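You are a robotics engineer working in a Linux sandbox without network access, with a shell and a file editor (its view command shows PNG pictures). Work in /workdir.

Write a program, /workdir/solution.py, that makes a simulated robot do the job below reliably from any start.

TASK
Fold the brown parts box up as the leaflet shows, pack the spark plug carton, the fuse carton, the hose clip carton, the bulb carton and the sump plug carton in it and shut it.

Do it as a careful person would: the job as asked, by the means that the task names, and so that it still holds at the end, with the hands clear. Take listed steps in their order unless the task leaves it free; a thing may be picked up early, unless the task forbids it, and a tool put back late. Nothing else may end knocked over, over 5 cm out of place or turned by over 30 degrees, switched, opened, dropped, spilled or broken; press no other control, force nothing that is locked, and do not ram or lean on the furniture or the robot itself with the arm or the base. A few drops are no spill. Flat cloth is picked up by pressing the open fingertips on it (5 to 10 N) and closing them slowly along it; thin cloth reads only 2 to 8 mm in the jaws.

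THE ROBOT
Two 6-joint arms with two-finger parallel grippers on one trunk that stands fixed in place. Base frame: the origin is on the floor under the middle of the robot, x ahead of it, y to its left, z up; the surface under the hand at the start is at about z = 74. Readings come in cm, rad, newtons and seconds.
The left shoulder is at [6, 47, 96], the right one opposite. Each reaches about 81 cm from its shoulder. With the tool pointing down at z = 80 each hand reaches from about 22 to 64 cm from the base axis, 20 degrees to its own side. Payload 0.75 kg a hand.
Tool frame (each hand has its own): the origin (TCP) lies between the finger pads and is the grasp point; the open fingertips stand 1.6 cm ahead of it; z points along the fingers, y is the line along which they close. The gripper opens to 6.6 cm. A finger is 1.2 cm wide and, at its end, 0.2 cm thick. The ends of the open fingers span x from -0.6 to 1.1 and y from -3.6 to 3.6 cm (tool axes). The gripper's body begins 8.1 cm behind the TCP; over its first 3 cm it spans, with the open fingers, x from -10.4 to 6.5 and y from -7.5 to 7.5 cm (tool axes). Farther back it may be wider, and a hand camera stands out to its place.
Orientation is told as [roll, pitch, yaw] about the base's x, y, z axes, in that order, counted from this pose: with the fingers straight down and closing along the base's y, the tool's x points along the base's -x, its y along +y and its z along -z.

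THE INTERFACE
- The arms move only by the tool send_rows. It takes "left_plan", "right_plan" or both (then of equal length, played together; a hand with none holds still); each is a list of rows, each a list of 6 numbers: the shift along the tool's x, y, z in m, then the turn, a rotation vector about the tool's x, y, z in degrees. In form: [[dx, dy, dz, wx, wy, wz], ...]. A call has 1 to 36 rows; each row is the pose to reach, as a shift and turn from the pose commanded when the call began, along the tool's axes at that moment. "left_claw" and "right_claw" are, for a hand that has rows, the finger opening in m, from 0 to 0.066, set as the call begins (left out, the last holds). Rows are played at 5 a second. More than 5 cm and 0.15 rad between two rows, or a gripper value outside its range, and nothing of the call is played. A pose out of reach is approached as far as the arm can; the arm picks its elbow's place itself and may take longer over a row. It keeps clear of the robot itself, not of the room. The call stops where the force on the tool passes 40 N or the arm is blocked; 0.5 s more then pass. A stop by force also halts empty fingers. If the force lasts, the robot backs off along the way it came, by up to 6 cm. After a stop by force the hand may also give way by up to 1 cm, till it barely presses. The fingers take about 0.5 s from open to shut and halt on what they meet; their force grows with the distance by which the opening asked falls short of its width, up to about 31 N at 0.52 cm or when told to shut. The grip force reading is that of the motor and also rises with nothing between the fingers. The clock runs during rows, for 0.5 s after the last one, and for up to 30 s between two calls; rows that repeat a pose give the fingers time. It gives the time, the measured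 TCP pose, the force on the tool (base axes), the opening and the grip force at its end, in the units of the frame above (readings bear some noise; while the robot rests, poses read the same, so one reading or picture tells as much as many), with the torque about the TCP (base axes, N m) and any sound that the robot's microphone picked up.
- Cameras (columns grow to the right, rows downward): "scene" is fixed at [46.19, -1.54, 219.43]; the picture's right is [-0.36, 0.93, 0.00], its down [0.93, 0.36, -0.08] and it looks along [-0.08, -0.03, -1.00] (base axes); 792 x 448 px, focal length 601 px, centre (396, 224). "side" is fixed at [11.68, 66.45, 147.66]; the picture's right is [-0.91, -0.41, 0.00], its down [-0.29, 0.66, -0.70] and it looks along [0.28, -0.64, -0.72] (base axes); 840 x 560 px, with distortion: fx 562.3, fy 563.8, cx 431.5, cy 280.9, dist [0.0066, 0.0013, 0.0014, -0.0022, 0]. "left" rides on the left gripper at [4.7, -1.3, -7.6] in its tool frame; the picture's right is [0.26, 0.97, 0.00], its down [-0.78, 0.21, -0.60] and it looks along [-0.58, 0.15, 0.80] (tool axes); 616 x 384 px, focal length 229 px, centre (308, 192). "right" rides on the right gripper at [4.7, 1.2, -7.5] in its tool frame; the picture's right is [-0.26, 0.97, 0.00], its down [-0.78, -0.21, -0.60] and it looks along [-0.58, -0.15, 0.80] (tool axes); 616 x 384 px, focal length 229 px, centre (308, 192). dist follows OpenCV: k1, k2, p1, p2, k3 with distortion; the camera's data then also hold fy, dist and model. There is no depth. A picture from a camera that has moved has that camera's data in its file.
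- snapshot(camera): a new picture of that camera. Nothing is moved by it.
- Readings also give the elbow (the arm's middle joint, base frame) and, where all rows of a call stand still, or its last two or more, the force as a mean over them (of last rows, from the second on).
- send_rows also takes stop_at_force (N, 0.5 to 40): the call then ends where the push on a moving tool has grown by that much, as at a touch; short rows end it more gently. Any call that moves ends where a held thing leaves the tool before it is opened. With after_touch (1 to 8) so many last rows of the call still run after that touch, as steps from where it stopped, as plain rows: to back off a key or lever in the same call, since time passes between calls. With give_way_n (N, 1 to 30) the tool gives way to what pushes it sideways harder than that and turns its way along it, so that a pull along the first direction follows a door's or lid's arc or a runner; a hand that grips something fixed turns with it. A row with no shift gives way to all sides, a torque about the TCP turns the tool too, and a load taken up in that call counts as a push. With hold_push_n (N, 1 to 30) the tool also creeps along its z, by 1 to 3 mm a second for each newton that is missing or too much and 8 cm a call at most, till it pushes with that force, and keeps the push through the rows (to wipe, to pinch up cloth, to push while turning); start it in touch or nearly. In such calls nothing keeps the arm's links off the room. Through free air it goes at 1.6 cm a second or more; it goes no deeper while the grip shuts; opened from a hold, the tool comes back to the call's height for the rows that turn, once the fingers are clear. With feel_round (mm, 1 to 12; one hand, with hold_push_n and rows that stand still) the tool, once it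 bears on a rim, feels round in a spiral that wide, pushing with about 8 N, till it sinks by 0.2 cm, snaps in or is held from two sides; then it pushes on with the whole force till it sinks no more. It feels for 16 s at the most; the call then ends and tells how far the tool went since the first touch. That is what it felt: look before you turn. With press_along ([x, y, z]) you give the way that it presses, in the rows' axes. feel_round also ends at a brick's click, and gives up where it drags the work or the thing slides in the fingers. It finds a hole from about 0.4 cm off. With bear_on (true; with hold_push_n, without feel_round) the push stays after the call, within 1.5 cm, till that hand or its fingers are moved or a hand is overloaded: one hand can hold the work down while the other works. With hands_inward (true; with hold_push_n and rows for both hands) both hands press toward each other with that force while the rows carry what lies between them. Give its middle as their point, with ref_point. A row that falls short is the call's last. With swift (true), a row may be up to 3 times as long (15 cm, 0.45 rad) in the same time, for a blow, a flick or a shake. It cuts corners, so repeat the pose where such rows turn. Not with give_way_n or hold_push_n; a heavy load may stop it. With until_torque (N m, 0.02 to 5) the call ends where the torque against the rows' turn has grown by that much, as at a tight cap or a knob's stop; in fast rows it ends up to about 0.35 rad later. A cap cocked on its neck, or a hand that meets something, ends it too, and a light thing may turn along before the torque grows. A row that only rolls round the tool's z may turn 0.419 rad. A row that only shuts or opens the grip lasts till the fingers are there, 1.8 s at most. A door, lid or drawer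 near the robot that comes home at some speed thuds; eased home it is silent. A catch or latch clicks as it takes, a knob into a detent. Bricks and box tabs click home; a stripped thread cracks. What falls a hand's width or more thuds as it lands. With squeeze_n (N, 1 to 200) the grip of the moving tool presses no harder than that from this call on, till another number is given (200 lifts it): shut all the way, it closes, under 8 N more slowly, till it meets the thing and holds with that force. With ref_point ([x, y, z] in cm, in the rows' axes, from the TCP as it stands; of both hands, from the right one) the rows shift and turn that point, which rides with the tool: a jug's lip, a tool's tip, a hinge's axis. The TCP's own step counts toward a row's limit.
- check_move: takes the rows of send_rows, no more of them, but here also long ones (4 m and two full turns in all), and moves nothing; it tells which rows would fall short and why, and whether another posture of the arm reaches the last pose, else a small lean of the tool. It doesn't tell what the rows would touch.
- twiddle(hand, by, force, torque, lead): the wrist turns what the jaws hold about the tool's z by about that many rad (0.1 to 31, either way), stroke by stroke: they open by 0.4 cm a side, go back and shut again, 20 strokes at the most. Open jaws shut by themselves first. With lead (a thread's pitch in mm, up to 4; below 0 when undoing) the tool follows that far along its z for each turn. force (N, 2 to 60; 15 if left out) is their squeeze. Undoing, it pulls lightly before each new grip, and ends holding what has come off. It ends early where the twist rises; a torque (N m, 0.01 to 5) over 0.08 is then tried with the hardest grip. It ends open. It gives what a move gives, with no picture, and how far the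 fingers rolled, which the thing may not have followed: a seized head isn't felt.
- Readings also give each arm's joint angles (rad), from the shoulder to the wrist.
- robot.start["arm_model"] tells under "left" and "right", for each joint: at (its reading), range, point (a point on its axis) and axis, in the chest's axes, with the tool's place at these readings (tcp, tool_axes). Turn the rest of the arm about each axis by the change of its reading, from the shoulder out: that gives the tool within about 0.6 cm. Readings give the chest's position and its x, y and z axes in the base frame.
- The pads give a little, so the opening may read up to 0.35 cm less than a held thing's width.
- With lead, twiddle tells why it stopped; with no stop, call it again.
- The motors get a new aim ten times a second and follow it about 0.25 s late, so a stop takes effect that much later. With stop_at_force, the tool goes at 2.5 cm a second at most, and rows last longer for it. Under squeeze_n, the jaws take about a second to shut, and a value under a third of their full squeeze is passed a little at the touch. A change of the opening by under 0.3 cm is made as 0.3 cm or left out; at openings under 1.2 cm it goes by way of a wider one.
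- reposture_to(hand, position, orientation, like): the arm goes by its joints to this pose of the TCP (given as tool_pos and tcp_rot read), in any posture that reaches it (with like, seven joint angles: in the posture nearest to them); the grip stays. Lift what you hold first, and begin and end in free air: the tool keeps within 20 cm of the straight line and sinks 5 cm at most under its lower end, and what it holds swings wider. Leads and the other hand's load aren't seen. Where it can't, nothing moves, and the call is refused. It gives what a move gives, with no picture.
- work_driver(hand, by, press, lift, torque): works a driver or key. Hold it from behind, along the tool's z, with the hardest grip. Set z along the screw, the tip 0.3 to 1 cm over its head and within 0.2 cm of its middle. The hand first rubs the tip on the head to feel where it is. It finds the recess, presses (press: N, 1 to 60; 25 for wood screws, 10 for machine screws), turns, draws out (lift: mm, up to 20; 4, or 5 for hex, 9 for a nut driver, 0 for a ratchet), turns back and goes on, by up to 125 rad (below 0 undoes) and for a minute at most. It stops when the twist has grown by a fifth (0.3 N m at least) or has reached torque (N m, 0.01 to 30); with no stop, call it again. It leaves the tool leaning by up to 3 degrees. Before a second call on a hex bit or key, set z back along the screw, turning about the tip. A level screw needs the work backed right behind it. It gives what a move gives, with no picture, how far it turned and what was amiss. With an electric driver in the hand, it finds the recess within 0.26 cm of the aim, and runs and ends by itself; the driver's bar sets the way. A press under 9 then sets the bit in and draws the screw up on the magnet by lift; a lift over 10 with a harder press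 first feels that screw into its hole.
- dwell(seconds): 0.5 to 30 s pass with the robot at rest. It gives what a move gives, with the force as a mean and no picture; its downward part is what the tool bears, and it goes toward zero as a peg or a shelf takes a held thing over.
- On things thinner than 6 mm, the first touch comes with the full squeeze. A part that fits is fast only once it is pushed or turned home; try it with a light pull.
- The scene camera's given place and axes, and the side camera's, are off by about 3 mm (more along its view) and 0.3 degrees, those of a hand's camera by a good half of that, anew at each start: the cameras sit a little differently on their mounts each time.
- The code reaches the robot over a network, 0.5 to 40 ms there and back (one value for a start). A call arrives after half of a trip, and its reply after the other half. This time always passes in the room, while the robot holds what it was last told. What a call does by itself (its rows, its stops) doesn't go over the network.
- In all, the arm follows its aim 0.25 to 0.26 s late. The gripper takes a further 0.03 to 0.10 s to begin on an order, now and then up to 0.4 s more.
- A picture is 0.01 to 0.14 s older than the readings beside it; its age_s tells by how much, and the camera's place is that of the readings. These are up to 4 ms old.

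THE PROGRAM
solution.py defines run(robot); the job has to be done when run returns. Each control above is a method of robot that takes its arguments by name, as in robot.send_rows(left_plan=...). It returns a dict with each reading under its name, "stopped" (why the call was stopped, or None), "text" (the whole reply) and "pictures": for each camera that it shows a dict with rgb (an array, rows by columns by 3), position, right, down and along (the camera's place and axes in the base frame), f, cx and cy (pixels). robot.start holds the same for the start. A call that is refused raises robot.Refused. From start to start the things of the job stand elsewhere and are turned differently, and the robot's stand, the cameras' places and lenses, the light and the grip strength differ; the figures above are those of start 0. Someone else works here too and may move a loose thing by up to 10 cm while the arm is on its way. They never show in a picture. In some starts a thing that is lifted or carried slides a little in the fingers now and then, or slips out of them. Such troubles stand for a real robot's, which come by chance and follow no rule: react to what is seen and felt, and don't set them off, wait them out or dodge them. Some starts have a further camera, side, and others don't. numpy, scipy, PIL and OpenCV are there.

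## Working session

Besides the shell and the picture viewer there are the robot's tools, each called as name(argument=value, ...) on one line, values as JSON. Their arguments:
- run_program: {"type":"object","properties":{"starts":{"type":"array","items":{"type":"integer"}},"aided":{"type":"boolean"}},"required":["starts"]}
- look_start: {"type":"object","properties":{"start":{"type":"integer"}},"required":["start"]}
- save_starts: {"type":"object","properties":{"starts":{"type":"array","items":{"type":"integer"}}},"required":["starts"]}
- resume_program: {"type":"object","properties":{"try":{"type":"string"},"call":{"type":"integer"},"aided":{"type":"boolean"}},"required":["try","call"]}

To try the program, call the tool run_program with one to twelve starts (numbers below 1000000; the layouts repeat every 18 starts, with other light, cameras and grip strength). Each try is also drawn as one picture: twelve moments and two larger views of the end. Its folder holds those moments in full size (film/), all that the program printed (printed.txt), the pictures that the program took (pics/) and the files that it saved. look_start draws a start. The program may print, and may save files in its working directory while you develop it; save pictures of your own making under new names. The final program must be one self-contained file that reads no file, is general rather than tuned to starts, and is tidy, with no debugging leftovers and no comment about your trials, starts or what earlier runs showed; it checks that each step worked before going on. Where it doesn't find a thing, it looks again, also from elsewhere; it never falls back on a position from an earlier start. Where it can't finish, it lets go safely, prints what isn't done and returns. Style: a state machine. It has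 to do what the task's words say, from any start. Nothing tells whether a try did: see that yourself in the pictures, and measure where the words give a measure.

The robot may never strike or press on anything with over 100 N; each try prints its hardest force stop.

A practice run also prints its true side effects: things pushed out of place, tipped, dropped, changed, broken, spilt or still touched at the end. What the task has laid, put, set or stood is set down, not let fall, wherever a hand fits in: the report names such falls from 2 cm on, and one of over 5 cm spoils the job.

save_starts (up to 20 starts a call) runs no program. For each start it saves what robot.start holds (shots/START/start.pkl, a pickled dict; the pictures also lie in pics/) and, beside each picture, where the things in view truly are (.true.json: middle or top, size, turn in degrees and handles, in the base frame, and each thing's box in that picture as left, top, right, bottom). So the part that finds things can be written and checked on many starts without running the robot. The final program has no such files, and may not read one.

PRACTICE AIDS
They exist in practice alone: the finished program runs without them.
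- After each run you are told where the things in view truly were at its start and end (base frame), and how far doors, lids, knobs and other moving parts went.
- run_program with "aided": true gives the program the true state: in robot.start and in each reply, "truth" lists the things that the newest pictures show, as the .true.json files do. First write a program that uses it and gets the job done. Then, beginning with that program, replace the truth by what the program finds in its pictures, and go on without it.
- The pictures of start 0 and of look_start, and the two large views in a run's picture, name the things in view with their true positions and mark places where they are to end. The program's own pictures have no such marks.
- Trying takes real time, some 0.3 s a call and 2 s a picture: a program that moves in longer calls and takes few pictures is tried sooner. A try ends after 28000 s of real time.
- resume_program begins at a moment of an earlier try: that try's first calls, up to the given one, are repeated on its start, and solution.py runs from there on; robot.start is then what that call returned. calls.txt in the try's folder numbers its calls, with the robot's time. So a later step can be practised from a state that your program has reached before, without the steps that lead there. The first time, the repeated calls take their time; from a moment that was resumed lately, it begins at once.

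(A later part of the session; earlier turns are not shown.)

run_program(starts=[19,28,20,25,27,31,36,24,29,30,32,34], aided=true)

```text
start 19: the program ran to its end; ended at 1143 s after 710 calls; force stops 0; side effects: none; picture: runs/076_start19/film.png
truly, at the start (base frame, cm): brown parts box middle [36.6, 5.7, 74.1], turned 161.0 degrees; spark plug carton middle [25.6, 29.8, 75.1], turned -7.0 degrees; brown parts box inside top [36.6, 5.5, 74.3], turned 161.0 degrees; fuse carton middle [59.8, 26.0, 75.0], turned 2.0 degrees; hose clip carton middle [41.5, 34.2, 75.2], turned -71.0 degrees; bulb carton middle [38.1, -35.9, 75.1], turned 110.0 degrees; sump plug carton middle [46.0, -34.4, 75.1], turned -59.0 degrees; brown parts box inner wall middle [41.9, 20.8, 74.1], turned to -0.0 degrees (shut 90.0, open 0.0); brown parts box wall top middle [41.0, 18.0, 74.1], turned to -0.0 degrees (shut 90.0, open 0.0); brown parts box front wall middle [40.0, 15.2, 74.1], turned to -0.0 degrees (shut 90.0, open 0.0); brown parts box back wall middle [33.3, -3.8, 74.1], turned to -0.0 degrees (shut 90.0, open 0.0); brown parts box lid middle [30.1, -12.8, 74.1], turned to -0.0 degrees (shut 90.0, open 0.0); brown parts box right front ear middle [27.9, 19.4, 74.1], turned to -0.0 degrees (shut 90.0, open 0.0); brown parts box left front ear middle [52.0, 10.9, 74.1], turned to -0.0 degrees (shut 90.0, open 0.0); brown parts box left back ear middle [45.4, -8.0, 74.1], turned to 0.0 degrees (shut 90.0, open 0.0); brown parts box left lid wing middle [41.0, -17.0, 74.1], turned to 0.0 degrees (shut 90.0, open 0.0)
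truly, at the end (base frame, cm): brown parts box middle [36.3, 3.3, 74.1], turned -178.0 degrees; spark plug carton middle [39.9, 6.3, 75.4], turned -178.0 degrees; brown parts box inside top [36.3, 3.1, 74.3], turned -178.0 degrees; fuse carton middle [31.1, 5.5, 75.3], turned 3.0 degrees; hose clip carton middle [36.4, 0.2, 75.5], turned -87.0 degrees; bulb carton middle [41.2, 0.7, 75.4], turned 92.0 degrees; sump plug carton middle [31.3, 0.4, 75.4], turned 94.0 degrees; amber lens middle [37.8, 76.2, 75.9], turned -90.0 degrees; clear lens middle [37.8, 85.9, 75.9], turned -90.0 degrees; chrome bezel middle [48.8, 84.6, 76.0], turned -90.0 degrees; red lens middle [37.8, 95.6, 75.9], turned -90.0 degrees
truly, parts that move: brown parts box inner wall turns from 90 (shut) to 0 (open) degrees: -0 at the start, -0.1 to 139.8 on the way, 88.4 at the end; brown parts box wall top turns from 90 (shut) to 0 (open) degrees: -0 at the start, -0.5 to 93.9 on the way, 90.9 at the end; brown parts box front wall turns from 90 (shut) to 0 (open) degrees: -0 at the start, -0 to 90.6 on the way, 89.5 at the end; brown parts box back wall turns from 90 (shut) to 0 (open) degrees: -0 at the start, -1.2 to 90.6 on the way, 87.9 at the end; brown parts box lid turns from 90 (shut) to 0 (open) degrees: -0 at the start, -0.2 to 94.2 on the way, 93.7 at the end; brown parts box right front ear turns from 90 (shut) to 0 (open) degrees: -0 at the start, -53 to 150.8 on the way, 89.6 at the end; brown parts box left front ear turns from 90 (shut) to 0 (open) degrees: -0 at the start, -72.1 to 150.3 on the way, 89.6 at the end; brown parts box left back ear turns from 90 (shut) to 0 (open) degrees: 0 at the start, -72.1 to 157.3 on the way, 92.9 at the end

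start 28: the program ran to its end; ended at 248 s after 147 calls; force stops 0; side effects: none; picture: runs/076_start28/film.png
truly, at the start (base frame, cm): brown parts box middle [42.6, 4.8, 74.1], turned -174.0 degrees; spark plug carton middle [31.6, 30.9, 75.1], turned 39.0 degrees; brown parts box inside top [42.6, 4.7, 74.3], turned -174.0 degrees; fuse carton middle [64.3, 34.3, 75.0], turned 89.0 degrees; hose clip carton middle [35.3, 41.6, 75.2], turned 37.0 degrees; bulb carton middle [25.8, -39.1, 75.1], turned -57.0 degrees; sump plug carton middle [53.7, -40.7, 75.1], turned 44.0 degrees; brown parts box inner wall middle [40.9, 20.8, 74.1], turned to -0.0 degrees (shut 90.0, open 0.0); brown parts box wall top middle [41.2, 17.8, 74.1], turned to -0.0 degrees (shut 90.0, open 0.0); brown parts box front wall middle [41.5, 14.9, 74.1], turned to -0.0 degrees (shut 90.0, open 0.0); brown parts box right back ear middle [30.9, -6.5, 74.1], turned to 0.0 degrees (shut 90.0, open 0.0); brown parts box right front ear middle [28.8, 13.4, 74.1], turned to -0.0 degrees (shut 90.0, open 0.0); brown parts box right lid wing middle [33.1, -16.2, 74.1], turned to 0.0 degrees (shut 90.0, open 0.0); brown parts box right side middle [29.9, 3.5, 74.1], turned to 0.0 degrees (shut 90.0, open 0.0); brown parts box left front ear middle [54.3, 16.1, 74.1], turned to -0.0 degrees (shut 90.0, open 0.0); brown parts box back wall middle [43.7, -5.2, 74.1], turned to -0.0 degrees (shut 90.0, open 0.0)
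truly, at the end (base frame, cm): brown parts box middle [41.1, 3.5, 74.1], turned -179.0 degrees; spark plug carton middle [46.3, 34.4, 75.1], turned -90.0 degrees; brown parts box inside top [41.1, 3.4, 74.3], turned -179.0 degrees; fuse carton middle [64.3, 34.3, 75.0], turned 89.0 degrees; hose clip carton middle [35.3, 41.6, 75.2], turned 37.0 degrees; bulb carton middle [25.8, -39.1, 75.1], turned -57.0 degrees; sump plug carton middle [53.7, -40.7, 75.1], turned 44.0 degrees; amber lens middle [37.8, 76.2, 75.9], turned -90.0 degrees; clear lens middle [37.8, 85.9, 75.9], turned -90.0 degrees; chrome bezel middle [48.8, 84.6, 76.0], turned -90.0 degrees; bezel rest middle [48.8, 84.6, 74.8], turned -90.0 degrees
truly, parts that move: brown parts box inner wall turns from 90 (shut) to 0 (open) degrees: -0 at the start, -0 to 0.5 on the way, 0.4 at the end; brown parts box wall top turns from 90 (shut) to 0 (open) degrees: -0 at the start, -0.4 to -0 on the way, -0.4 at the end; brown parts box front wall turns from 90 (shut) to 0 (open) degrees: -0 at the start, -0.1 to 0.1 on the way, 0.1 at the end; brown parts box right back ear turns from 90 (shut) to 0 (open) degrees: 0 at the start, 0 to 0.1 on the way, 0.1 at the end; brown parts box right front ear turns from 90 (shut) to 0 (open) degrees: -0 at the start, -0 to -0 on the way, 0 at the end; brown parts box right lid wing turns from 90 (shut) to 0 (open) degrees: 0 at the start, 0 to 0.1 on the way, 0.1 at the end; brown parts box right side turns from 90 (shut) to 0 (open) degrees: 0 at the start, 0 to 0.1 on the way, 0 at the end; brown parts box left front ear turns from 90 (shut) to 0 (open) degrees: -0 at the start, -0 to -0 on the way, -0 at the end

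start 20: the program ran to its end; ended at 1247 s after 752 calls; force stops 0; side effects: none; picture: runs/076_start20/film.png
truly, at the start (base frame, cm): brown parts box middle [41.0, 2.0, 74.1], turned 172.0 degrees; spark plug carton middle [27.0, 41.8, 75.1], turned 19.0 degrees; brown parts box inside top [40.9, 1.8, 74.3], turned 172.0 degrees; fuse carton middle [42.8, 44.6, 75.0], turned 35.0 degrees; hose clip carton middle [54.2, 31.7, 75.2], turned 151.0 degrees; bulb carton middle [44.2, -41.0, 75.1], turned -85.0 degrees; sump plug carton middle [33.6, -35.9, 75.1], turned 161.0 degrees; brown parts box inner wall middle [43.3, 17.8, 74.1], turned to -0.0 degrees (shut 90.0, open 0.0); brown parts box wall top middle [42.9, 14.9, 74.1], turned to -0.0 degrees (shut 90.0, open 0.0); brown parts box right front ear middle [29.7, 13.7, 74.1], turned to -0.0 degrees (shut 90.0, open 0.0); brown parts box front wall middle [42.4, 11.9, 74.1], turned to -0.0 degrees (shut 90.0, open 0.0); brown parts box right back ear middle [26.9, -6.1, 74.1], turned to 0.0 degrees (shut 90.0, open 0.0); brown parts box right lid wing middle [26.5, -16.1, 74.1], turned to 0.0 degrees (shut 90.0, open 0.0); brown parts box right side middle [28.3, 3.8, 74.1], turned to 0.0 degrees (shut 90.0, open 0.0); brown parts box back wall middle [39.5, -8.0, 74.1], turned to -0.0 degrees (shut 90.0, open 0.0); brown parts box left front ear middle [55.1, 10.0, 74.1], turned to -0.0 degrees (shut 90.0, open 0.0)
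truly, at the end (base frame, cm): brown parts box middle [37.5, 18.2, 74.1], turned -173.0 degrees; spark plug carton middle [41.2, 21.4, 75.4], turned 7.0 degrees; brown parts box inside top [37.5, 18.1, 74.3], turned -173.0 degrees; fuse carton middle [32.3, 20.3, 75.3], turned 7.0 degrees; hose clip carton middle [38.1, 14.5, 75.5], turned 96.0 degrees; bulb carton middle [42.4, 16.1, 75.4], turned -84.0 degrees; sump plug carton middle [32.9, 14.9, 75.4], turned -82.0 degrees; amber lens middle [37.8, 76.2, 75.9], turned -90.0 degrees; clear lens middle [37.8, 85.9, 75.9], turned -90.0 degrees; red lens middle [37.8, 95.6, 75.9], turned -90.0 degrees; chrome bezel middle [48.8, 84.6, 76.0], turned -90.0 degrees
truly, parts that move: brown parts box inner wall turns from 90 (shut) to 0 (open) degrees: -0 at the start, -0 to 140.3 on the way, 90.5 at the end; brown parts box wall top turns from 90 (shut) to 0 (open) degrees: -0 at the start, -0.3 to 93.9 on the way, 88.8 at the end; brown parts box right front ear turns from 90 (shut) to 0 (open) degrees: -0 at the start, -55.7 to 151 on the way, 89.6 at the end; brown parts box front wall turns from 90 (shut) to 0 (open) degrees: -0 at the start, -0 to 90.6 on the way, 89.5 at the end; brown parts box right back ear turns from 90 (shut) to 0 (open) degrees: 0 at the start, -55.7 to 167 on the way, 99.7 at the end; brown parts box right lid wing turns from 90 (shut) to 0 (open) degrees: 0 at the start, 0 to 154.1 on the way, 85.5 at the end; brown parts box right side turns from 90 (shut) to 0 (open) degrees: 0 at the start, 0 to 154 on the way, 89.2 at the end; brown parts box back wall turns from 90 (shut) to 0 (open) degrees: -0 at the start, -1.5 to 90.6 on the way, 51.6 at the end

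start 25: the program ran to its end; ended at 1081 s after 662 calls; force stops 0; side effects: none; picture: runs/076_start25/film.png
truly, at the start (base frame, cm): brown parts box middle [44.1, -9.6, 74.1], turned 27.0 degrees; spark plug carton middle [49.1, 45.0, 75.1], turned 159.0 degrees; brown parts box inside top [44.0, -9.5, 74.3], turned 27.0 degrees; fuse carton middle [33.7, 30.1, 75.0], turned -106.0 degrees; hose clip carton middle [59.2, 26.5, 75.2], turned -25.0 degrees; bulb carton middle [26.6, -30.2, 75.1], turned -145.0 degrees; sump plug carton middle [45.2, -35.9, 75.1], turned 61.0 degrees; brown parts box left side middle [32.7, -15.5, 74.1], turned to 0.0 degrees (shut 90.0, open 0.0); brown parts box front wall middle [48.6, -18.6, 74.1], turned to -0.0 degrees (shut 90.0, open 0.0); brown parts box left front ear middle [37.2, -24.4, 74.1], turned to -0.0 degrees (shut 90.0, open 0.0); brown parts box wall top middle [50.0, -21.3, 74.1], turned to -0.0 degrees (shut 90.0, open 0.0); brown parts box back wall middle [39.5, -0.7, 74.1], turned to -0.0 degrees (shut 90.0, open 0.0); brown parts box left back ear middle [28.1, -6.5, 74.1], turned to 0.0 degrees (shut 90.0, open 0.0); brown parts box inner wall middle [51.3, -23.9, 74.1], turned to -0.0 degrees (shut 90.0, open 0.0); brown parts box lid flap middle [31.0, 16.0, 74.1], turned to 0.0 degrees (shut 90.0, open 0.0); brown parts box right side middle [55.5, -3.8, 74.1], turned to 0.0 degrees (shut 90.0, open 0.0)
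truly, at the end (base frame, cm): brown parts box middle [35.5, -1.9, 74.1], turned -2.0 degrees; spark plug carton middle [38.9, -4.0, 75.4], turned -2.0 degrees; brown parts box inside top [35.5, -1.7, 74.3], turned -2.0 degrees; fuse carton middle [30.4, -4.2, 75.3], turned -3.0 degrees; hose clip carton middle [35.4, 1.2, 75.5], turned -91.0 degrees; bulb carton middle [39.9, 0.6, 75.4], turned -92.0 degrees; sump plug carton middle [30.3, 0.9, 75.4], turned 88.0 degrees
truly, parts that move: brown parts box left side turns from 90 (shut) to 0 (open) degrees: 0 at the start, 0 to 151.1 on the way, 90.1 at the end; brown parts box front wall turns from 90 (shut) to 0 (open) degrees: -0 at the start, -0 to 90.6 on the way, 89.5 at the end; brown parts box left front ear turns from 90 (shut) to 0 (open) degrees: -0 at the start, -45.7 to 151 on the way, 89.6 at the end; brown parts box wall top turns from 90 (shut) to 0 (open) degrees: -0 at the start, -0.4 to 94.5 on the way, 91.4 at the end; brown parts box back wall turns from 90 (shut) to 0 (open) degrees: -0 at the start, -3.8 to 90.5 on the way, 90.5 at the end; brown parts box left back ear turns from 90 (shut) to 0 (open) degrees: 0 at the start, -45.6 to 168.7 on the way, 99.9 at the end; brown parts box inner wall turns from 90 (shut) to 0 (open) degrees: -0 at the start, -0.1 to 139.7 on the way, 87.8 at the end; brown parts box lid flap turns from 90 (shut) to 0 (open) degrees: 0 at the start, 0 to 126.7 on the way, 87.5 at the end

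start 27: the program ran to its end; ended at 1142 s after 717 calls; force stops 0; side effects: none; picture: runs/076_start27/film.png
truly, at the start (base frame, cm): brown parts box middle [43.3, 3.7, 74.1], turned 171.0 degrees; spark plug carton middle [26.3, 44.3, 75.1], turned 0.0 degrees; brown parts box inside top [43.3, 3.6, 74.3], turned 171.0 degrees; fuse carton middle [36.9, 43.5, 75.0], turned 117.0 degrees; hose clip carton middle [42.2, 33.8, 75.2], turned 141.0 degrees; bulb carton middle [50.1, -31.8, 75.1], turned 116.0 degrees; sump plug carton middle [65.7, -33.5, 75.1], turned 178.0 degrees; brown parts box right front ear middle [32.1, 15.5, 74.1], turned to -0.0 degrees (shut 90.0, open 0.0); brown parts box inner wall middle [45.7, 19.6, 74.1], turned to -0.0 degrees (shut 90.0, open 0.0); brown parts box wall top middle [45.3, 16.6, 74.1], turned to -0.0 degrees (shut 90.0, open 0.0); brown parts box front wall middle [44.8, 13.7, 74.1], turned to -0.0 degrees (shut 90.0, open 0.0); brown parts box right back ear middle [29.2, -4.3, 74.1], turned to 0.0 degrees (shut 90.0, open 0.0); brown parts box right lid wing middle [28.8, -14.3, 74.1], turned to 0.0 degrees (shut 90.0, open 0.0); brown parts box right side middle [30.6, 5.6, 74.1], turned to 0.0 degrees (shut 90.0, open 0.0); brown parts box back wall middle [41.8, -6.2, 74.1], turned to -0.0 degrees (shut 90.0, open 0.0); brown parts box lid middle [40.4, -15.7, 74.1], turned to -0.0 degrees (shut 90.0, open 0.0)
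truly, at the end (base frame, cm): brown parts box middle [37.0, 3.8, 74.1], turned -178.0 degrees; spark plug carton middle [40.5, 6.9, 75.4], turned 2.0 degrees; fuse carton middle [32.2, 6.1, 75.3], turned -177.0 degrees; hose clip carton middle [37.1, 0.8, 75.5], turned 93.0 degrees; bulb carton middle [41.9, 1.1, 75.4], turned -89.0 degrees; sump plug carton middle [31.9, 0.7, 75.4], turned -88.0 degrees; amber lens middle [37.8, 76.2, 75.9], turned -90.0 degrees; clear lens middle [37.8, 85.9, 75.9], turned -90.0 degrees; chrome bezel middle [48.8, 84.6, 76.0], turned -90.0 degrees; red lens middle [37.8, 95.6, 75.9], turned -90.0 degrees
truly, parts that move: brown parts box right front ear turns from 90 (shut) to 0 (open) degrees: -0 at the start, -57.8 to 150.9 on the way, 89.6 at the end; brown parts box inner wall turns from 90 (shut) to 0 (open) degrees: -0 at the start, -0.2 to 139.8 on the way, 87.9 at the end; brown parts box wall top turns from 90 (shut) to 0 (open) degrees: -0 at the start, -0.5 to 94.9 on the way, 91.3 at the end; brown parts box front wall turns from 90 (shut) to 0 (open) degrees: -0 at the start, -0 to 90.6 on the way, 89.5 at the end; brown parts box right back ear turns from 90 (shut) to 0 (open) degrees: 0 at the start, -62 to 167.6 on the way, 94.6 at the end; brown parts box right lid wing turns from 90 (shut) to 0 (open) degrees: 0 at the start, 0 to 156.7 on the way, 92.5 at the end; brown parts box right side turns from 90 (shut) to 0 (open) degrees: 0 at the start, 0 to 155.8 on the way, 90.1 at the end; brown parts box back wall turns from 90 (shut) to 0 (open) degrees: -0 at the start, -3.6 to 90.6 on the way, 87.8 at the end

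start 31: the program ran to its end; ended at 1134 s after 703 calls; force stops 0; side effects: none; picture: runs/076_start31/film.png
truly, at the start (base frame, cm): brown parts box middle [41.0, -6.7, 74.1], turned 158.0 degrees; spark plug carton middle [63.8, 8.3, 75.1], turned -98.0 degrees; brown parts box inside top [41.0, -6.9, 74.3], turned 158.0 degrees; fuse carton middle [45.0, 23.2, 75.0], turned 165.0 degrees; hose clip carton middle [21.8, 28.9, 75.2], turned -90.0 degrees; bulb carton middle [42.5, -44.6, 75.1], turned 72.0 degrees; sump plug carton middle [25.9, -45.2, 75.1], turned -138.0 degrees; brown parts box right front ear middle [32.9, 7.3, 74.1], turned to -0.0 degrees (shut 90.0, open 0.0); brown parts box lid middle [33.7, -24.9, 74.1], turned to -0.0 degrees (shut 90.0, open 0.0); brown parts box left lid wing middle [44.5, -29.6, 74.1], turned to 0.0 degrees (shut 90.0, open 0.0); brown parts box lid flap middle [30.4, -33.4, 74.1], turned to 0.0 degrees (shut 90.0, open 0.0); brown parts box back wall middle [37.3, -16.1, 74.1], turned to -0.0 degrees (shut 90.0, open 0.0); brown parts box left back ear middle [49.2, -20.8, 74.1], turned to 0.0 degrees (shut 90.0, open 0.0); brown parts box wall top middle [45.9, 5.4, 74.1], turned to -0.0 degrees (shut 90.0, open 0.0); brown parts box right side middle [29.1, -2.0, 74.1], turned to 0.0 degrees (shut 90.0, open 0.0); brown parts box front wall middle [44.8, 2.6, 74.1], turned to -0.0 degrees (shut 90.0, open 0.0)
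truly, at the end (base frame, cm): brown parts box middle [36.7, 2.6, 74.1], turned -177.0 degrees; spark plug carton middle [40.6, 5.5, 75.4], turned 3.0 degrees; brown parts box inside top [36.7, 2.4, 74.3], turned -177.0 degrees; fuse carton middle [32.0, 4.8, 75.3], turned -177.0 degrees; hose clip carton middle [36.9, -0.5, 75.5], turned -87.0 degrees; bulb carton middle [41.6, -0.5, 75.4], turned 94.0 degrees; sump plug carton middle [32.0, -0.6, 75.4], turned 92.0 degrees; amber lens middle [37.8, 66.2, 75.9], turned -90.0 degrees; clear lens middle [37.8, 75.9, 75.9], turned -90.0 degrees; red lens middle [37.8, 85.6, 75.9], turned -90.0 degrees; chrome bezel middle [48.8, 74.6, 76.0], turned -90.0 degrees; bezel rest middle [48.8, 74.6, 74.8], turned -90.0 degrees
truly, parts that move: brown parts box right front ear turns from 90 (shut) to 0 (open) degrees: -0 at the start, -58.8 to 150.9 on the way, 89.6 at the end; brown parts box lid turns from 90 (shut) to 0 (open) degrees: -0 at the start, -0.2 to 94.6 on the way, 94.5 at the end; brown parts box left lid wing turns from 90 (shut) to 0 (open) degrees: 0 at the start, 0 to 163.3 on the way, 96.9 at the end; brown parts box lid flap turns from 90 (shut) to 0 (open) degrees: 0 at the start, 0 to 127.3 on the way, 85.3 at the end; brown parts box back wall turns from 90 (shut) to 0 (open) degrees: -0 at the start, -2 to 90.6 on the way, 88.1 at the end; brown parts box left back ear turns from 90 (shut) to 0 (open) degrees: 0 at the start, -68.8 to 158.5 on the way, 93.6 at the end; brown parts box wall top turns from 90 (shut) to 0 (open) degrees: -0 at the start, -0.4 to 94.9 on the way, 91.5 at the end; brown parts box right side turns from 90 (shut) to 0 (open) degrees: 0 at the start, 0 to 155.2 on the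 way, 90.2 at the end

start 36: the program ran to its end; ended at 1218 s after 765 calls; force stops 0; side effects: none; picture: runs/076_start36/film.png
truly, at the start (base frame, cm): brown parts box middle [35.1, 8.7, 74.1], turned -168.0 degrees; spark plug carton middle [30.4, 39.1, 75.1], turned -17.0 degrees; brown parts box inside top [35.2, 8.5, 74.3], turned -168.0 degrees; fuse carton middle [55.8, 24.0, 75.0], turned 50.0 degrees; hose clip carton middle [42.0, 37.2, 75.2], turned 148.0 degrees; bulb carton middle [53.6, -29.9, 75.1], turned -71.0 degrees; sump plug carton middle [38.5, -46.0, 75.1], turned -159.0 degrees; brown parts box left front ear middle [45.6, 21.1, 74.1], turned to -0.0 degrees (shut 90.0, open 0.0); brown parts box inner wall middle [31.8, 24.3, 74.1], turned to -0.0 degrees (shut 90.0, open 0.0); brown parts box wall top middle [32.4, 21.5, 74.1], turned to -0.0 degrees (shut 90.0, open 0.0); brown parts box front wall middle [33.0, 18.5, 74.1], turned to -0.0 degrees (shut 90.0, open 0.0); brown parts box left side middle [47.7, 11.3, 74.1], turned to 0.0 degrees (shut 90.0, open 0.0); brown parts box right back ear middle [24.7, -3.8, 74.1], turned to 0.0 degrees (shut 90.0, open 0.0); brown parts box right lid wing middle [27.8, -13.3, 74.1], turned to 0.0 degrees (shut 90.0, open 0.0); brown parts box back wall middle [37.2, -1.2, 74.1], turned to -0.0 degrees (shut 90.0, open 0.0); brown parts box right side middle [22.6, 6.0, 74.1], turned to 0.0 degrees (shut 90.0, open 0.0)
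truly, at the end (base frame, cm): brown parts box middle [35.9, 3.3, 74.1], turned -179.0 degrees; spark plug carton middle [39.8, 6.2, 75.4], turned 0.0 degrees; brown parts box inside top [35.9, 3.1, 74.3], turned -179.0 degrees; fuse carton middle [30.9, 6.1, 75.3], turned 0.0 degrees; hose clip carton middle [36.0, 0.3, 75.5], turned 90.0 degrees; bulb carton middle [40.4, 0.1, 75.4], turned -89.0 degrees; sump plug carton middle [30.9, 0.8, 75.4], turned -89.0 degrees; amber lens middle [37.8, 76.2, 75.9], turned -90.0 degrees; chrome bezel middle [48.8, 84.6, 76.0], turned -90.0 degrees; bezel rest middle [48.8, 84.6, 74.8], turned -90.0 degrees
truly, parts that move: brown parts box left front ear turns from 90 (shut) to 0 (open) degrees: -0 at the start, -70 to 150.7 on the way, 89.6 at the end; brown parts box inner wall turns from 90 (shut) to 0 (open) degrees: -0 at the start, -0.2 to 140.5 on the way, 88.5 at the end; brown parts box wall top turns from 90 (shut) to 0 (open) degrees: -0 at the start, -0.5 to 94.2 on the way, 90.8 at the end; brown parts box front wall turns from 90 (shut) to 0 (open) degrees: -0 at the start, -0 to 90.6 on the way, 89.5 at the end; brown parts box left side turns from 90 (shut) to 0 (open) degrees: 0 at the start, 0 to 158.4 on the way, 90.5 at the end; brown parts box right back ear turns from 90 (shut) to 0 (open) degrees: 0 at the start, -61.3 to 167.8 on the way, 99.4 at the end; brown parts box right lid wing turns from 90 (shut) to 0 (open) degrees: 0 at the start, 0 to 156.2 on the way, 92.7 at the end; brown parts box back wall turns from 90 (shut) to 0 (open) degrees: -0 at the start, -1.5 to 90.5 on the way, 87.9 at the end

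start 24: the program ran to its end; ended at 1096 s after 672 calls; force stops 0; side effects: none; picture: runs/076_start24/film.png
truly, at the start (base frame, cm): brown parts box middle [39.1, -0.9, 74.1], turned 173.0 degrees; spark plug carton middle [25.5, 30.7, 75.1], turned 137.0 degrees; brown parts box inside top [39.1, -1.1, 74.3], turned 173.0 degrees; fuse carton middle [38.6, 34.5, 75.0], turned -114.0 degrees; hose clip carton middle [53.6, 25.1, 75.2], turned -91.0 degrees; bulb carton middle [57.8, -42.9, 75.1], turned 179.0 degrees; sump plug carton middle [23.9, -59.7, 75.1], turned 19.0 degrees; brown parts box back wall middle [37.8, -10.9, 74.1], turned to -0.0 degrees (shut 90.0, open 0.0); brown parts box lid middle [36.6, -20.4, 74.1], turned to -0.0 degrees (shut 90.0, open 0.0); brown parts box left lid wing middle [48.2, -22.2, 74.1], turned to 0.0 degrees (shut 90.0, open 0.0); brown parts box left back ear middle [50.5, -12.5, 74.1], turned to 0.0 degrees (shut 90.0, open 0.0); brown parts box right lid wing middle [25.0, -19.2, 74.1], turned to 0.0 degrees (shut 90.0, open 0.0); brown parts box right back ear middle [25.1, -9.2, 74.1], turned to 0.0 degrees (shut 90.0, open 0.0); brown parts box lid flap middle [35.5, -29.4, 74.1], turned to 0.0 degrees (shut 90.0, open 0.0); brown parts box right front ear middle [27.7, 10.6, 74.1], turned to -0.0 degrees (shut 90.0, open 0.0); brown parts box left side middle [51.8, -2.5, 74.1], turned to 0.0 degrees (shut 90.0, open 0.0)
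truly, at the end (base frame, cm): brown parts box middle [35.8, 2.1, 74.1], turned 180.0 degrees; spark plug carton middle [39.6, 5.0, 75.4], turned 180.0 degrees; brown parts box inside top [35.8, 2.0, 74.3], turned 180.0 degrees; hose clip carton middle [36.0, -0.7, 75.5], turned -91.0 degrees; bulb carton middle [40.9, 0.1, 75.4], turned -90.0 degrees; sump plug carton middle [30.7, -0.4, 75.4], turned -90.0 degrees; amber lens middle [37.8, 66.2, 75.9], turned -90.0 degrees; red lens middle [37.8, 85.6, 75.9], turned -90.0 degrees; chrome bezel middle [48.8, 74.6, 76.0], turned -90.0 degrees; bezel rest middle [48.8, 74.6, 74.8], turned -90.0 degrees
truly, parts that move: brown parts box back wall turns from 90 (shut) to 0 (open) degrees: -0 at the start, -0.8 to 90.5 on the way, 87.8 at the end; brown parts box lid turns from 90 (shut) to 0 (open) degrees: -0 at the start, -0.2 to 94.6 on the way, 94.5 at the end; brown parts box left lid wing turns from 90 (shut) to 0 (open) degrees: 0 at the start, 0 to 163.3 on the way, 96.9 at the end; brown parts box left back ear turns from 90 (shut) to 0 (open) degrees: 0 at the start, -46.4 to 153.5 on the way, 90.6 at the end; brown parts box right lid wing turns from 90 (shut) to 0 (open) degrees: 0 at the start, 0 to 157.7 on the way, 93.5 at the end; brown parts box right back ear turns from 90 (shut) to 0 (open) degrees: 0 at the start, -63.3 to 166.9 on the way, 98.8 at the end; brown parts box lid flap turns from 90 (shut) to 0 (open) degrees: 0 at the start, 0 to 134.3 on the way, 85.3 at the end; brown parts box right front ear turns from 90 (shut) to 0 (open) degrees: -0 at the start, -59.8 to 150.6 on the way, 89.6 at the end

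start 29: the program ran to its end; ended at 1166 s after 728 calls; force stops 0; side effects: none; picture: runs/076_start29/film.png
truly, at the start (base frame, cm): brown parts box middle [45.1, 1.1, 74.1], turned 159.0 degrees; spark plug carton middle [42.7, 37.9, 75.1], turned -79.0 degrees; brown parts box inside top [45.1, 0.9, 74.3], turned 159.0 degrees; fuse carton middle [59.9, 24.8, 75.0], turned -13.0 degrees; hose clip carton middle [41.3, 27.8, 75.2], turned 66.0 degrees; bulb carton middle [30.1, -39.8, 75.1], turned -54.0 degrees; sump plug carton middle [51.5, -33.4, 75.1], turned -175.0 degrees; brown parts box right front ear middle [36.7, 15.0, 74.1], turned to -0.0 degrees (shut 90.0, open 0.0); brown parts box wall top middle [49.8, 13.3, 74.1], turned to -0.0 degrees (shut 90.0, open 0.0); brown parts box front wall middle [48.7, 10.5, 74.1], turned to -0.0 degrees (shut 90.0, open 0.0); brown parts box right side middle [33.2, 5.6, 74.1], turned to 0.0 degrees (shut 90.0, open 0.0); brown parts box inner wall middle [50.8, 16.0, 74.1], turned to -0.0 degrees (shut 90.0, open 0.0); brown parts box right lid wing middle [27.1, -13.4, 74.1], turned to 0.0 degrees (shut 90.0, open 0.0); brown parts box lid middle [38.2, -17.3, 74.1], turned to 0.0 degrees (shut 90.0, open 0.0); brown parts box right back ear middle [29.6, -3.8, 74.1], turned to 0.0 degrees (shut 90.0, open 0.0); brown parts box back wall middle [41.6, -8.3, 74.1], turned to -0.0 degrees (shut 90.0, open 0.0)
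truly, at the end (base frame, cm): brown parts box middle [36.2, 2.0, 74.1], turned -178.0 degrees; spark plug carton middle [40.1, 4.9, 75.4], turned 3.0 degrees; brown parts box inside top [36.3, 1.9, 74.3], turned -178.0 degrees; fuse carton middle [31.1, 4.4, 75.3], turned 2.0 degrees; hose clip carton middle [36.4, -0.8, 75.5], turned 92.0 degrees; sump plug carton middle [31.4, -0.7, 75.4], turned -87.0 degrees; amber lens middle [32.8, 71.2, 75.9], turned -90.0 degrees; clear lens middle [32.8, 80.9, 75.9], turned -90.0 degrees; chrome bezel middle [43.8, 79.6, 76.0], turned -90.0 degrees; red lens middle [32.8, 90.6, 75.9], turned -90.0 degrees; bezel rest middle [43.8, 79.6, 74.8], turned -90.0 degrees
truly, parts that move: brown parts box right front ear turns from 90 (shut) to 0 (open) degrees: -0 at the start, -54.6 to 150.9 on the way, 89.6 at the end; brown parts box wall top turns from 90 (shut) to 0 (open) degrees: -0 at the start, -0.4 to 94 on the way, 91.4 at the end; brown parts box front wall turns from 90 (shut) to 0 (open) degrees: -0 at the start, -0 to 90.6 on the way, 89.5 at the end; brown parts box right side turns from 90 (shut) to 0 (open) degrees: 0 at the start, 0 to 153.7 on the way, 90.4 at the end; brown parts box inner wall turns from 90 (shut) to 0 (open) degrees: -0 at the start, -0.1 to 140.8 on the way, 87.8 at the end; brown parts box right lid wing turns from 90 (shut) to 0 (open) degrees: 0 at the start, 0 to 153.8 on the way, 91.1 at the end; brown parts box lid turns from 90 (shut) to 0 (open) degrees: 0 at the start, -0.1 to 94.2 on the way, 93 at the end; brown parts box right back ear turns from 90 (shut) to 0 (open) degrees: 0 at the start, -54.7 to 167 on the way, 98.9 at the end

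start 30: the program ran to its end; ended at 1140 s after 703 calls; force stops 0; side effects: none; picture: runs/076_start30/film.png
truly, at the start (base frame, cm): brown parts box middle [39.5, 0.4, 74.1], turned -160.0 degrees; spark plug carton middle [38.8, 42.1, 75.1], turned 33.0 degrees; brown parts box inside top [39.5, 0.2, 74.3], turned -160.0 degrees; fuse carton middle [44.3, 29.7, 75.0], turned -91.0 degrees; hose clip carton middle [59.1, 25.3, 75.2], turned -107.0 degrees; bulb carton middle [37.6, -34.4, 75.1], turned 115.0 degrees; sump plug carton middle [37.9, -42.5, 75.1], turned -158.0 degrees; brown parts box inner wall middle [33.9, 15.4, 74.1], turned to -0.0 degrees (shut 90.0, open 0.0); brown parts box wall top middle [34.9, 12.6, 74.1], turned to -0.0 degrees (shut 90.0, open 0.0); brown parts box right side middle [27.4, -4.1, 74.1], turned to 0.0 degrees (shut 90.0, open 0.0); brown parts box right back ear middle [30.9, -13.5, 74.1], turned to 0.0 degrees (shut 90.0, open 0.0); brown parts box front wall middle [35.9, 9.8, 74.1], turned to -0.0 degrees (shut 90.0, open 0.0); brown parts box left front ear middle [48.0, 14.2, 74.1], turned to -0.0 degrees (shut 90.0, open 0.0); brown parts box right front ear middle [24.0, 5.3, 74.1], turned to -0.0 degrees (shut 90.0, open 0.0); brown parts box back wall middle [43.0, -9.1, 74.1], turned to -0.0 degrees (shut 90.0, open 0.0); brown parts box right lid wing middle [35.4, -22.4, 74.1], turned to 0.0 degrees (shut 90.0, open 0.0)
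truly, at the end (base frame, cm): brown parts box middle [35.6, 2.3, 74.1], turned -179.0 degrees; spark plug carton middle [39.7, 5.0, 75.4], turned 0.0 degrees; brown parts box inside top [35.6, 2.1, 74.3], turned -179.0 degrees; fuse carton middle [30.8, 4.8, 75.3], turned 1.0 degrees; hose clip carton middle [35.7, -0.8, 75.5], turned -90.0 degrees; bulb carton middle [40.3, -0.5, 75.4], turned -90.0 degrees; sump plug carton middle [30.6, -0.4, 75.4], turned -89.0 degrees; amber lens middle [37.8, 76.2, 75.9], turned -90.0 degrees; clear lens middle [37.8, 85.9, 75.9], turned -90.0 degrees; chrome bezel middle [48.8, 84.6, 76.0], turned -90.0 degrees
truly, parts that move: brown parts box inner wall turns from 90 (shut) to 0 (open) degrees: -0 at the start, -0 to 139.5 on the way, 87.8 at the end; brown parts box wall top turns from 90 (shut) to 0 (open) degrees: -0 at the start, -0.3 to 93.9 on the way, 91.4 at the end; brown parts box right side turns from 90 (shut) to 0 (open) degrees: 0 at the start, 0 to 154 on the way, 90.5 at the end; brown parts box right back ear turns from 90 (shut) to 0 (open) degrees: 0 at the start, -55.8 to 168.7 on the way, 99.9 at the end; brown parts box front wall turns from 90 (shut) to 0 (open) degrees: -0 at the start, -0 to 90.6 on the way, 89.5 at the end; brown parts box left front ear turns from 90 (shut) to 0 (open) degrees: -0 at the start, -71.8 to 150.3 on the way, 89.6 at the end; brown parts box right front ear turns from 90 (shut) to 0 (open) degrees: -0 at the start, -55.8 to 150.9 on the way, 89.6 at the end; brown parts box back wall turns from 90 (shut) to 0 (open) degrees: -0 at the start, -1.8 to 90.6 on the way, 90.3 at the end

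start 32: the program ran to its end; ended at 1149 s after 712 calls; force stops 0; side effects: none; picture: runs/076_start32/film.png
truly, at the start (base frame, cm): brown parts box middle [35.1, -3.8, 74.1], turned 145.0 degrees; spark plug carton middle [29.3, 34.5, 75.1], turned -163.0 degrees; brown parts box inside top [35.0, -4.0, 74.3], turned 145.0 degrees; fuse carton middle [32.2, 22.2, 75.0], turned 117.0 degrees; hose clip carton middle [56.1, 22.1, 75.2], turned 164.0 degrees; bulb carton middle [35.2, -42.4, 75.1], turned 135.0 degrees; sump plug carton middle [56.4, -46.1, 75.1], turned 38.0 degrees; brown parts box right front ear middle [30.4, 11.7, 74.1], turned to -0.0 degrees (shut 90.0, open 0.0); brown parts box back wall middle [29.3, -12.1, 74.1], turned to -0.0 degrees (shut 90.0, open 0.0); brown parts box front wall middle [40.9, 4.4, 74.1], turned to -0.0 degrees (shut 90.0, open 0.0); brown parts box wall top middle [42.6, 6.9, 74.1], turned to -0.0 degrees (shut 90.0, open 0.0); brown parts box inner wall middle [44.3, 9.3, 74.1], turned to -0.0 degrees (shut 90.0, open 0.0); brown parts box right side middle [24.6, 3.5, 74.1], turned to 0.0 degrees (shut 90.0, open 0.0); brown parts box left back ear middle [39.8, -19.4, 74.1], turned to 0.0 degrees (shut 90.0, open 0.0); brown parts box lid middle [23.8, -19.9, 74.1], turned to -0.0 degrees (shut 90.0, open 0.0); brown parts box left side middle [45.6, -11.2, 74.1], turned to 0.0 degrees (shut 90.0, open 0.0)
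truly, at the end (base frame, cm): brown parts box middle [35.0, 2.2, 74.1], turned -179.0 degrees; spark plug carton middle [38.8, 5.0, 75.4], turned -179.0 degrees; brown parts box inside top [35.0, 2.0, 74.3], turned -179.0 degrees; fuse carton middle [30.0, 4.8, 75.3], turned -179.0 degrees; hose clip carton middle [35.3, -1.0, 75.5], turned 90.0 degrees; bulb carton middle [39.9, -1.4, 75.4], turned -90.0 degrees; sump plug carton middle [30.2, -0.5, 75.4], turned 91.0 degrees; amber lens middle [37.8, 66.2, 75.9], turned -90.0 degrees; clear lens middle [37.8, 75.9, 75.9], turned -90.0 degrees; red lens middle [37.8, 85.6, 75.9], turned -90.0 degrees; chrome bezel middle [48.8, 74.6, 76.0], turned -90.0 degrees; bezel rest middle [48.8, 74.6, 74.8], turned -90.0 degrees
truly, parts that move: brown parts box right front ear turns from 90 (shut) to 0 (open) degrees: -0 at the start, -55 to 151 on the way, 89.6 at the end; brown parts box back wall turns from 90 (shut) to 0 (open) degrees: -0 at the start, -2.5 to 90.6 on the way, 87.8 at the end; brown parts box front wall turns from 90 (shut) to 0 (open) degrees: -0 at the start, -0 to 90.5 on the way, 89.5 at the end; brown parts box wall top turns from 90 (shut) to 0 (open) degrees: -0 at the start, -0.3 to 94.6 on the way, 91.3 at the end; brown parts box inner wall turns from 90 (shut) to 0 (open) degrees: -0 at the start, -0 to 140 on the way, 87.9 at the end; brown parts box right side turns from 90 (shut) to 0 (open) degrees: 0 at the start, 0 to 153.8 on the way, 90.2 at the end; brown parts box left back ear turns from 90 (shut) to 0 (open) degrees: 0 at the start, -68.7 to 159.9 on the way, 92.8 at the end; brown parts box lid turns from 90 (shut) to 0 (open) degrees: -0 at the start, -0.1 to 94.7 on the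 way, 94.7 at the end

start 34: the program ran to its end; ended at 1113 s after 690 calls; force stops 0; side effects: none; picture: runs/076_start34/film.png
truly, at the start (base frame, cm): brown parts box middle [41.2, 6.2, 74.1], turned 162.0 degrees; spark plug carton middle [36.1, 35.3, 75.1], turned -131.0 degrees; brown parts box inside top [41.1, 6.1, 74.3], turned 162.0 degrees; fuse carton middle [25.1, 29.9, 75.0], turned -62.0 degrees; hose clip carton middle [49.1, 33.7, 75.2], turned -102.0 degrees; bulb carton middle [29.6, -40.0, 75.1], turned 147.0 degrees; sump plug carton middle [46.3, -32.6, 75.1], turned 28.0 degrees; brown parts box right front ear middle [32.1, 19.7, 74.1], turned to -0.0 degrees (shut 90.0, open 0.0); brown parts box wall top middle [45.2, 18.7, 74.1], turned to -0.0 degrees (shut 90.0, open 0.0); brown parts box front wall middle [44.3, 15.8, 74.1], turned to -0.0 degrees (shut 90.0, open 0.0); brown parts box inner wall middle [46.1, 21.5, 74.1], turned to -0.0 degrees (shut 90.0, open 0.0); brown parts box right side middle [29.0, 10.2, 74.1], turned to 0.0 degrees (shut 90.0, open 0.0); brown parts box lid middle [35.2, -12.4, 74.1], turned to 0.0 degrees (shut 90.0, open 0.0); brown parts box back wall middle [38.1, -3.4, 74.1], turned to -0.0 degrees (shut 90.0, open 0.0); brown parts box right lid wing middle [23.9, -9.2, 74.1], turned to 0.0 degrees (shut 90.0, open 0.0); brown parts box right back ear middle [25.9, 0.6, 74.1], turned to 0.0 degrees (shut 90.0, open 0.0)
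truly, at the end (base frame, cm): brown parts box middle [35.6, 2.4, 74.1], turned -179.0 degrees; spark plug carton middle [39.1, 5.2, 75.4], turned -179.0 degrees; brown parts box inside top [35.6, 2.3, 74.3], turned -179.0 degrees; fuse carton middle [30.5, 5.1, 75.3], turned 1.0 degrees; hose clip carton middle [35.5, -0.4, 75.5], turned -89.0 degrees; bulb carton middle [40.4, -0.1, 75.4], turned -90.0 degrees; sump plug carton middle [30.3, -0.2, 75.4], turned 90.0 degrees; amber lens middle [37.8, 76.2, 75.9], turned -90.0 degrees; clear lens middle [37.8, 85.9, 75.9], turned -90.0 degrees; chrome bezel middle [48.8, 84.6, 76.0], turned -90.0 degrees; red lens middle [37.8, 95.6, 75.9], turned -90.0 degrees
truly, parts that move: brown parts box right front ear turns from 90 (shut) to 0 (open) degrees: -0 at the start, -54.4 to 151.1 on the way, 89.6 at the end; brown parts box wall top turns from 90 (shut) to 0 (open) degrees: -0 at the start, -0.4 to 94.9 on the way, 92.4 at the end; brown parts box front wall turns from 90 (shut) to 0 (open) degrees: -0 at the start, -0 to 90.6 on the way, 89.5 at the end; brown parts box inner wall turns from 90 (shut) to 0 (open) degrees: -0 at the start, -0.1 to 139.9 on the way, 86.8 at the end; brown parts box right side turns from 90 (shut) to 0 (open) degrees: 0 at the start, 0 to 153.6 on the way, 90.2 at the end; brown parts box lid turns from 90 (shut) to 0 (open) degrees: 0 at the start, -0.1 to 94.6 on the way, 94.6 at the end; brown parts box back wall turns from 90 (shut) to 0 (open) degrees: -0 at the start, -2.2 to 90.6 on the way, 88 at the end; brown parts box right lid wing turns from 90 (shut) to 0 (open) degrees: 0 at the start, 0 to 156.8 on the way, 93.1 at the end
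```

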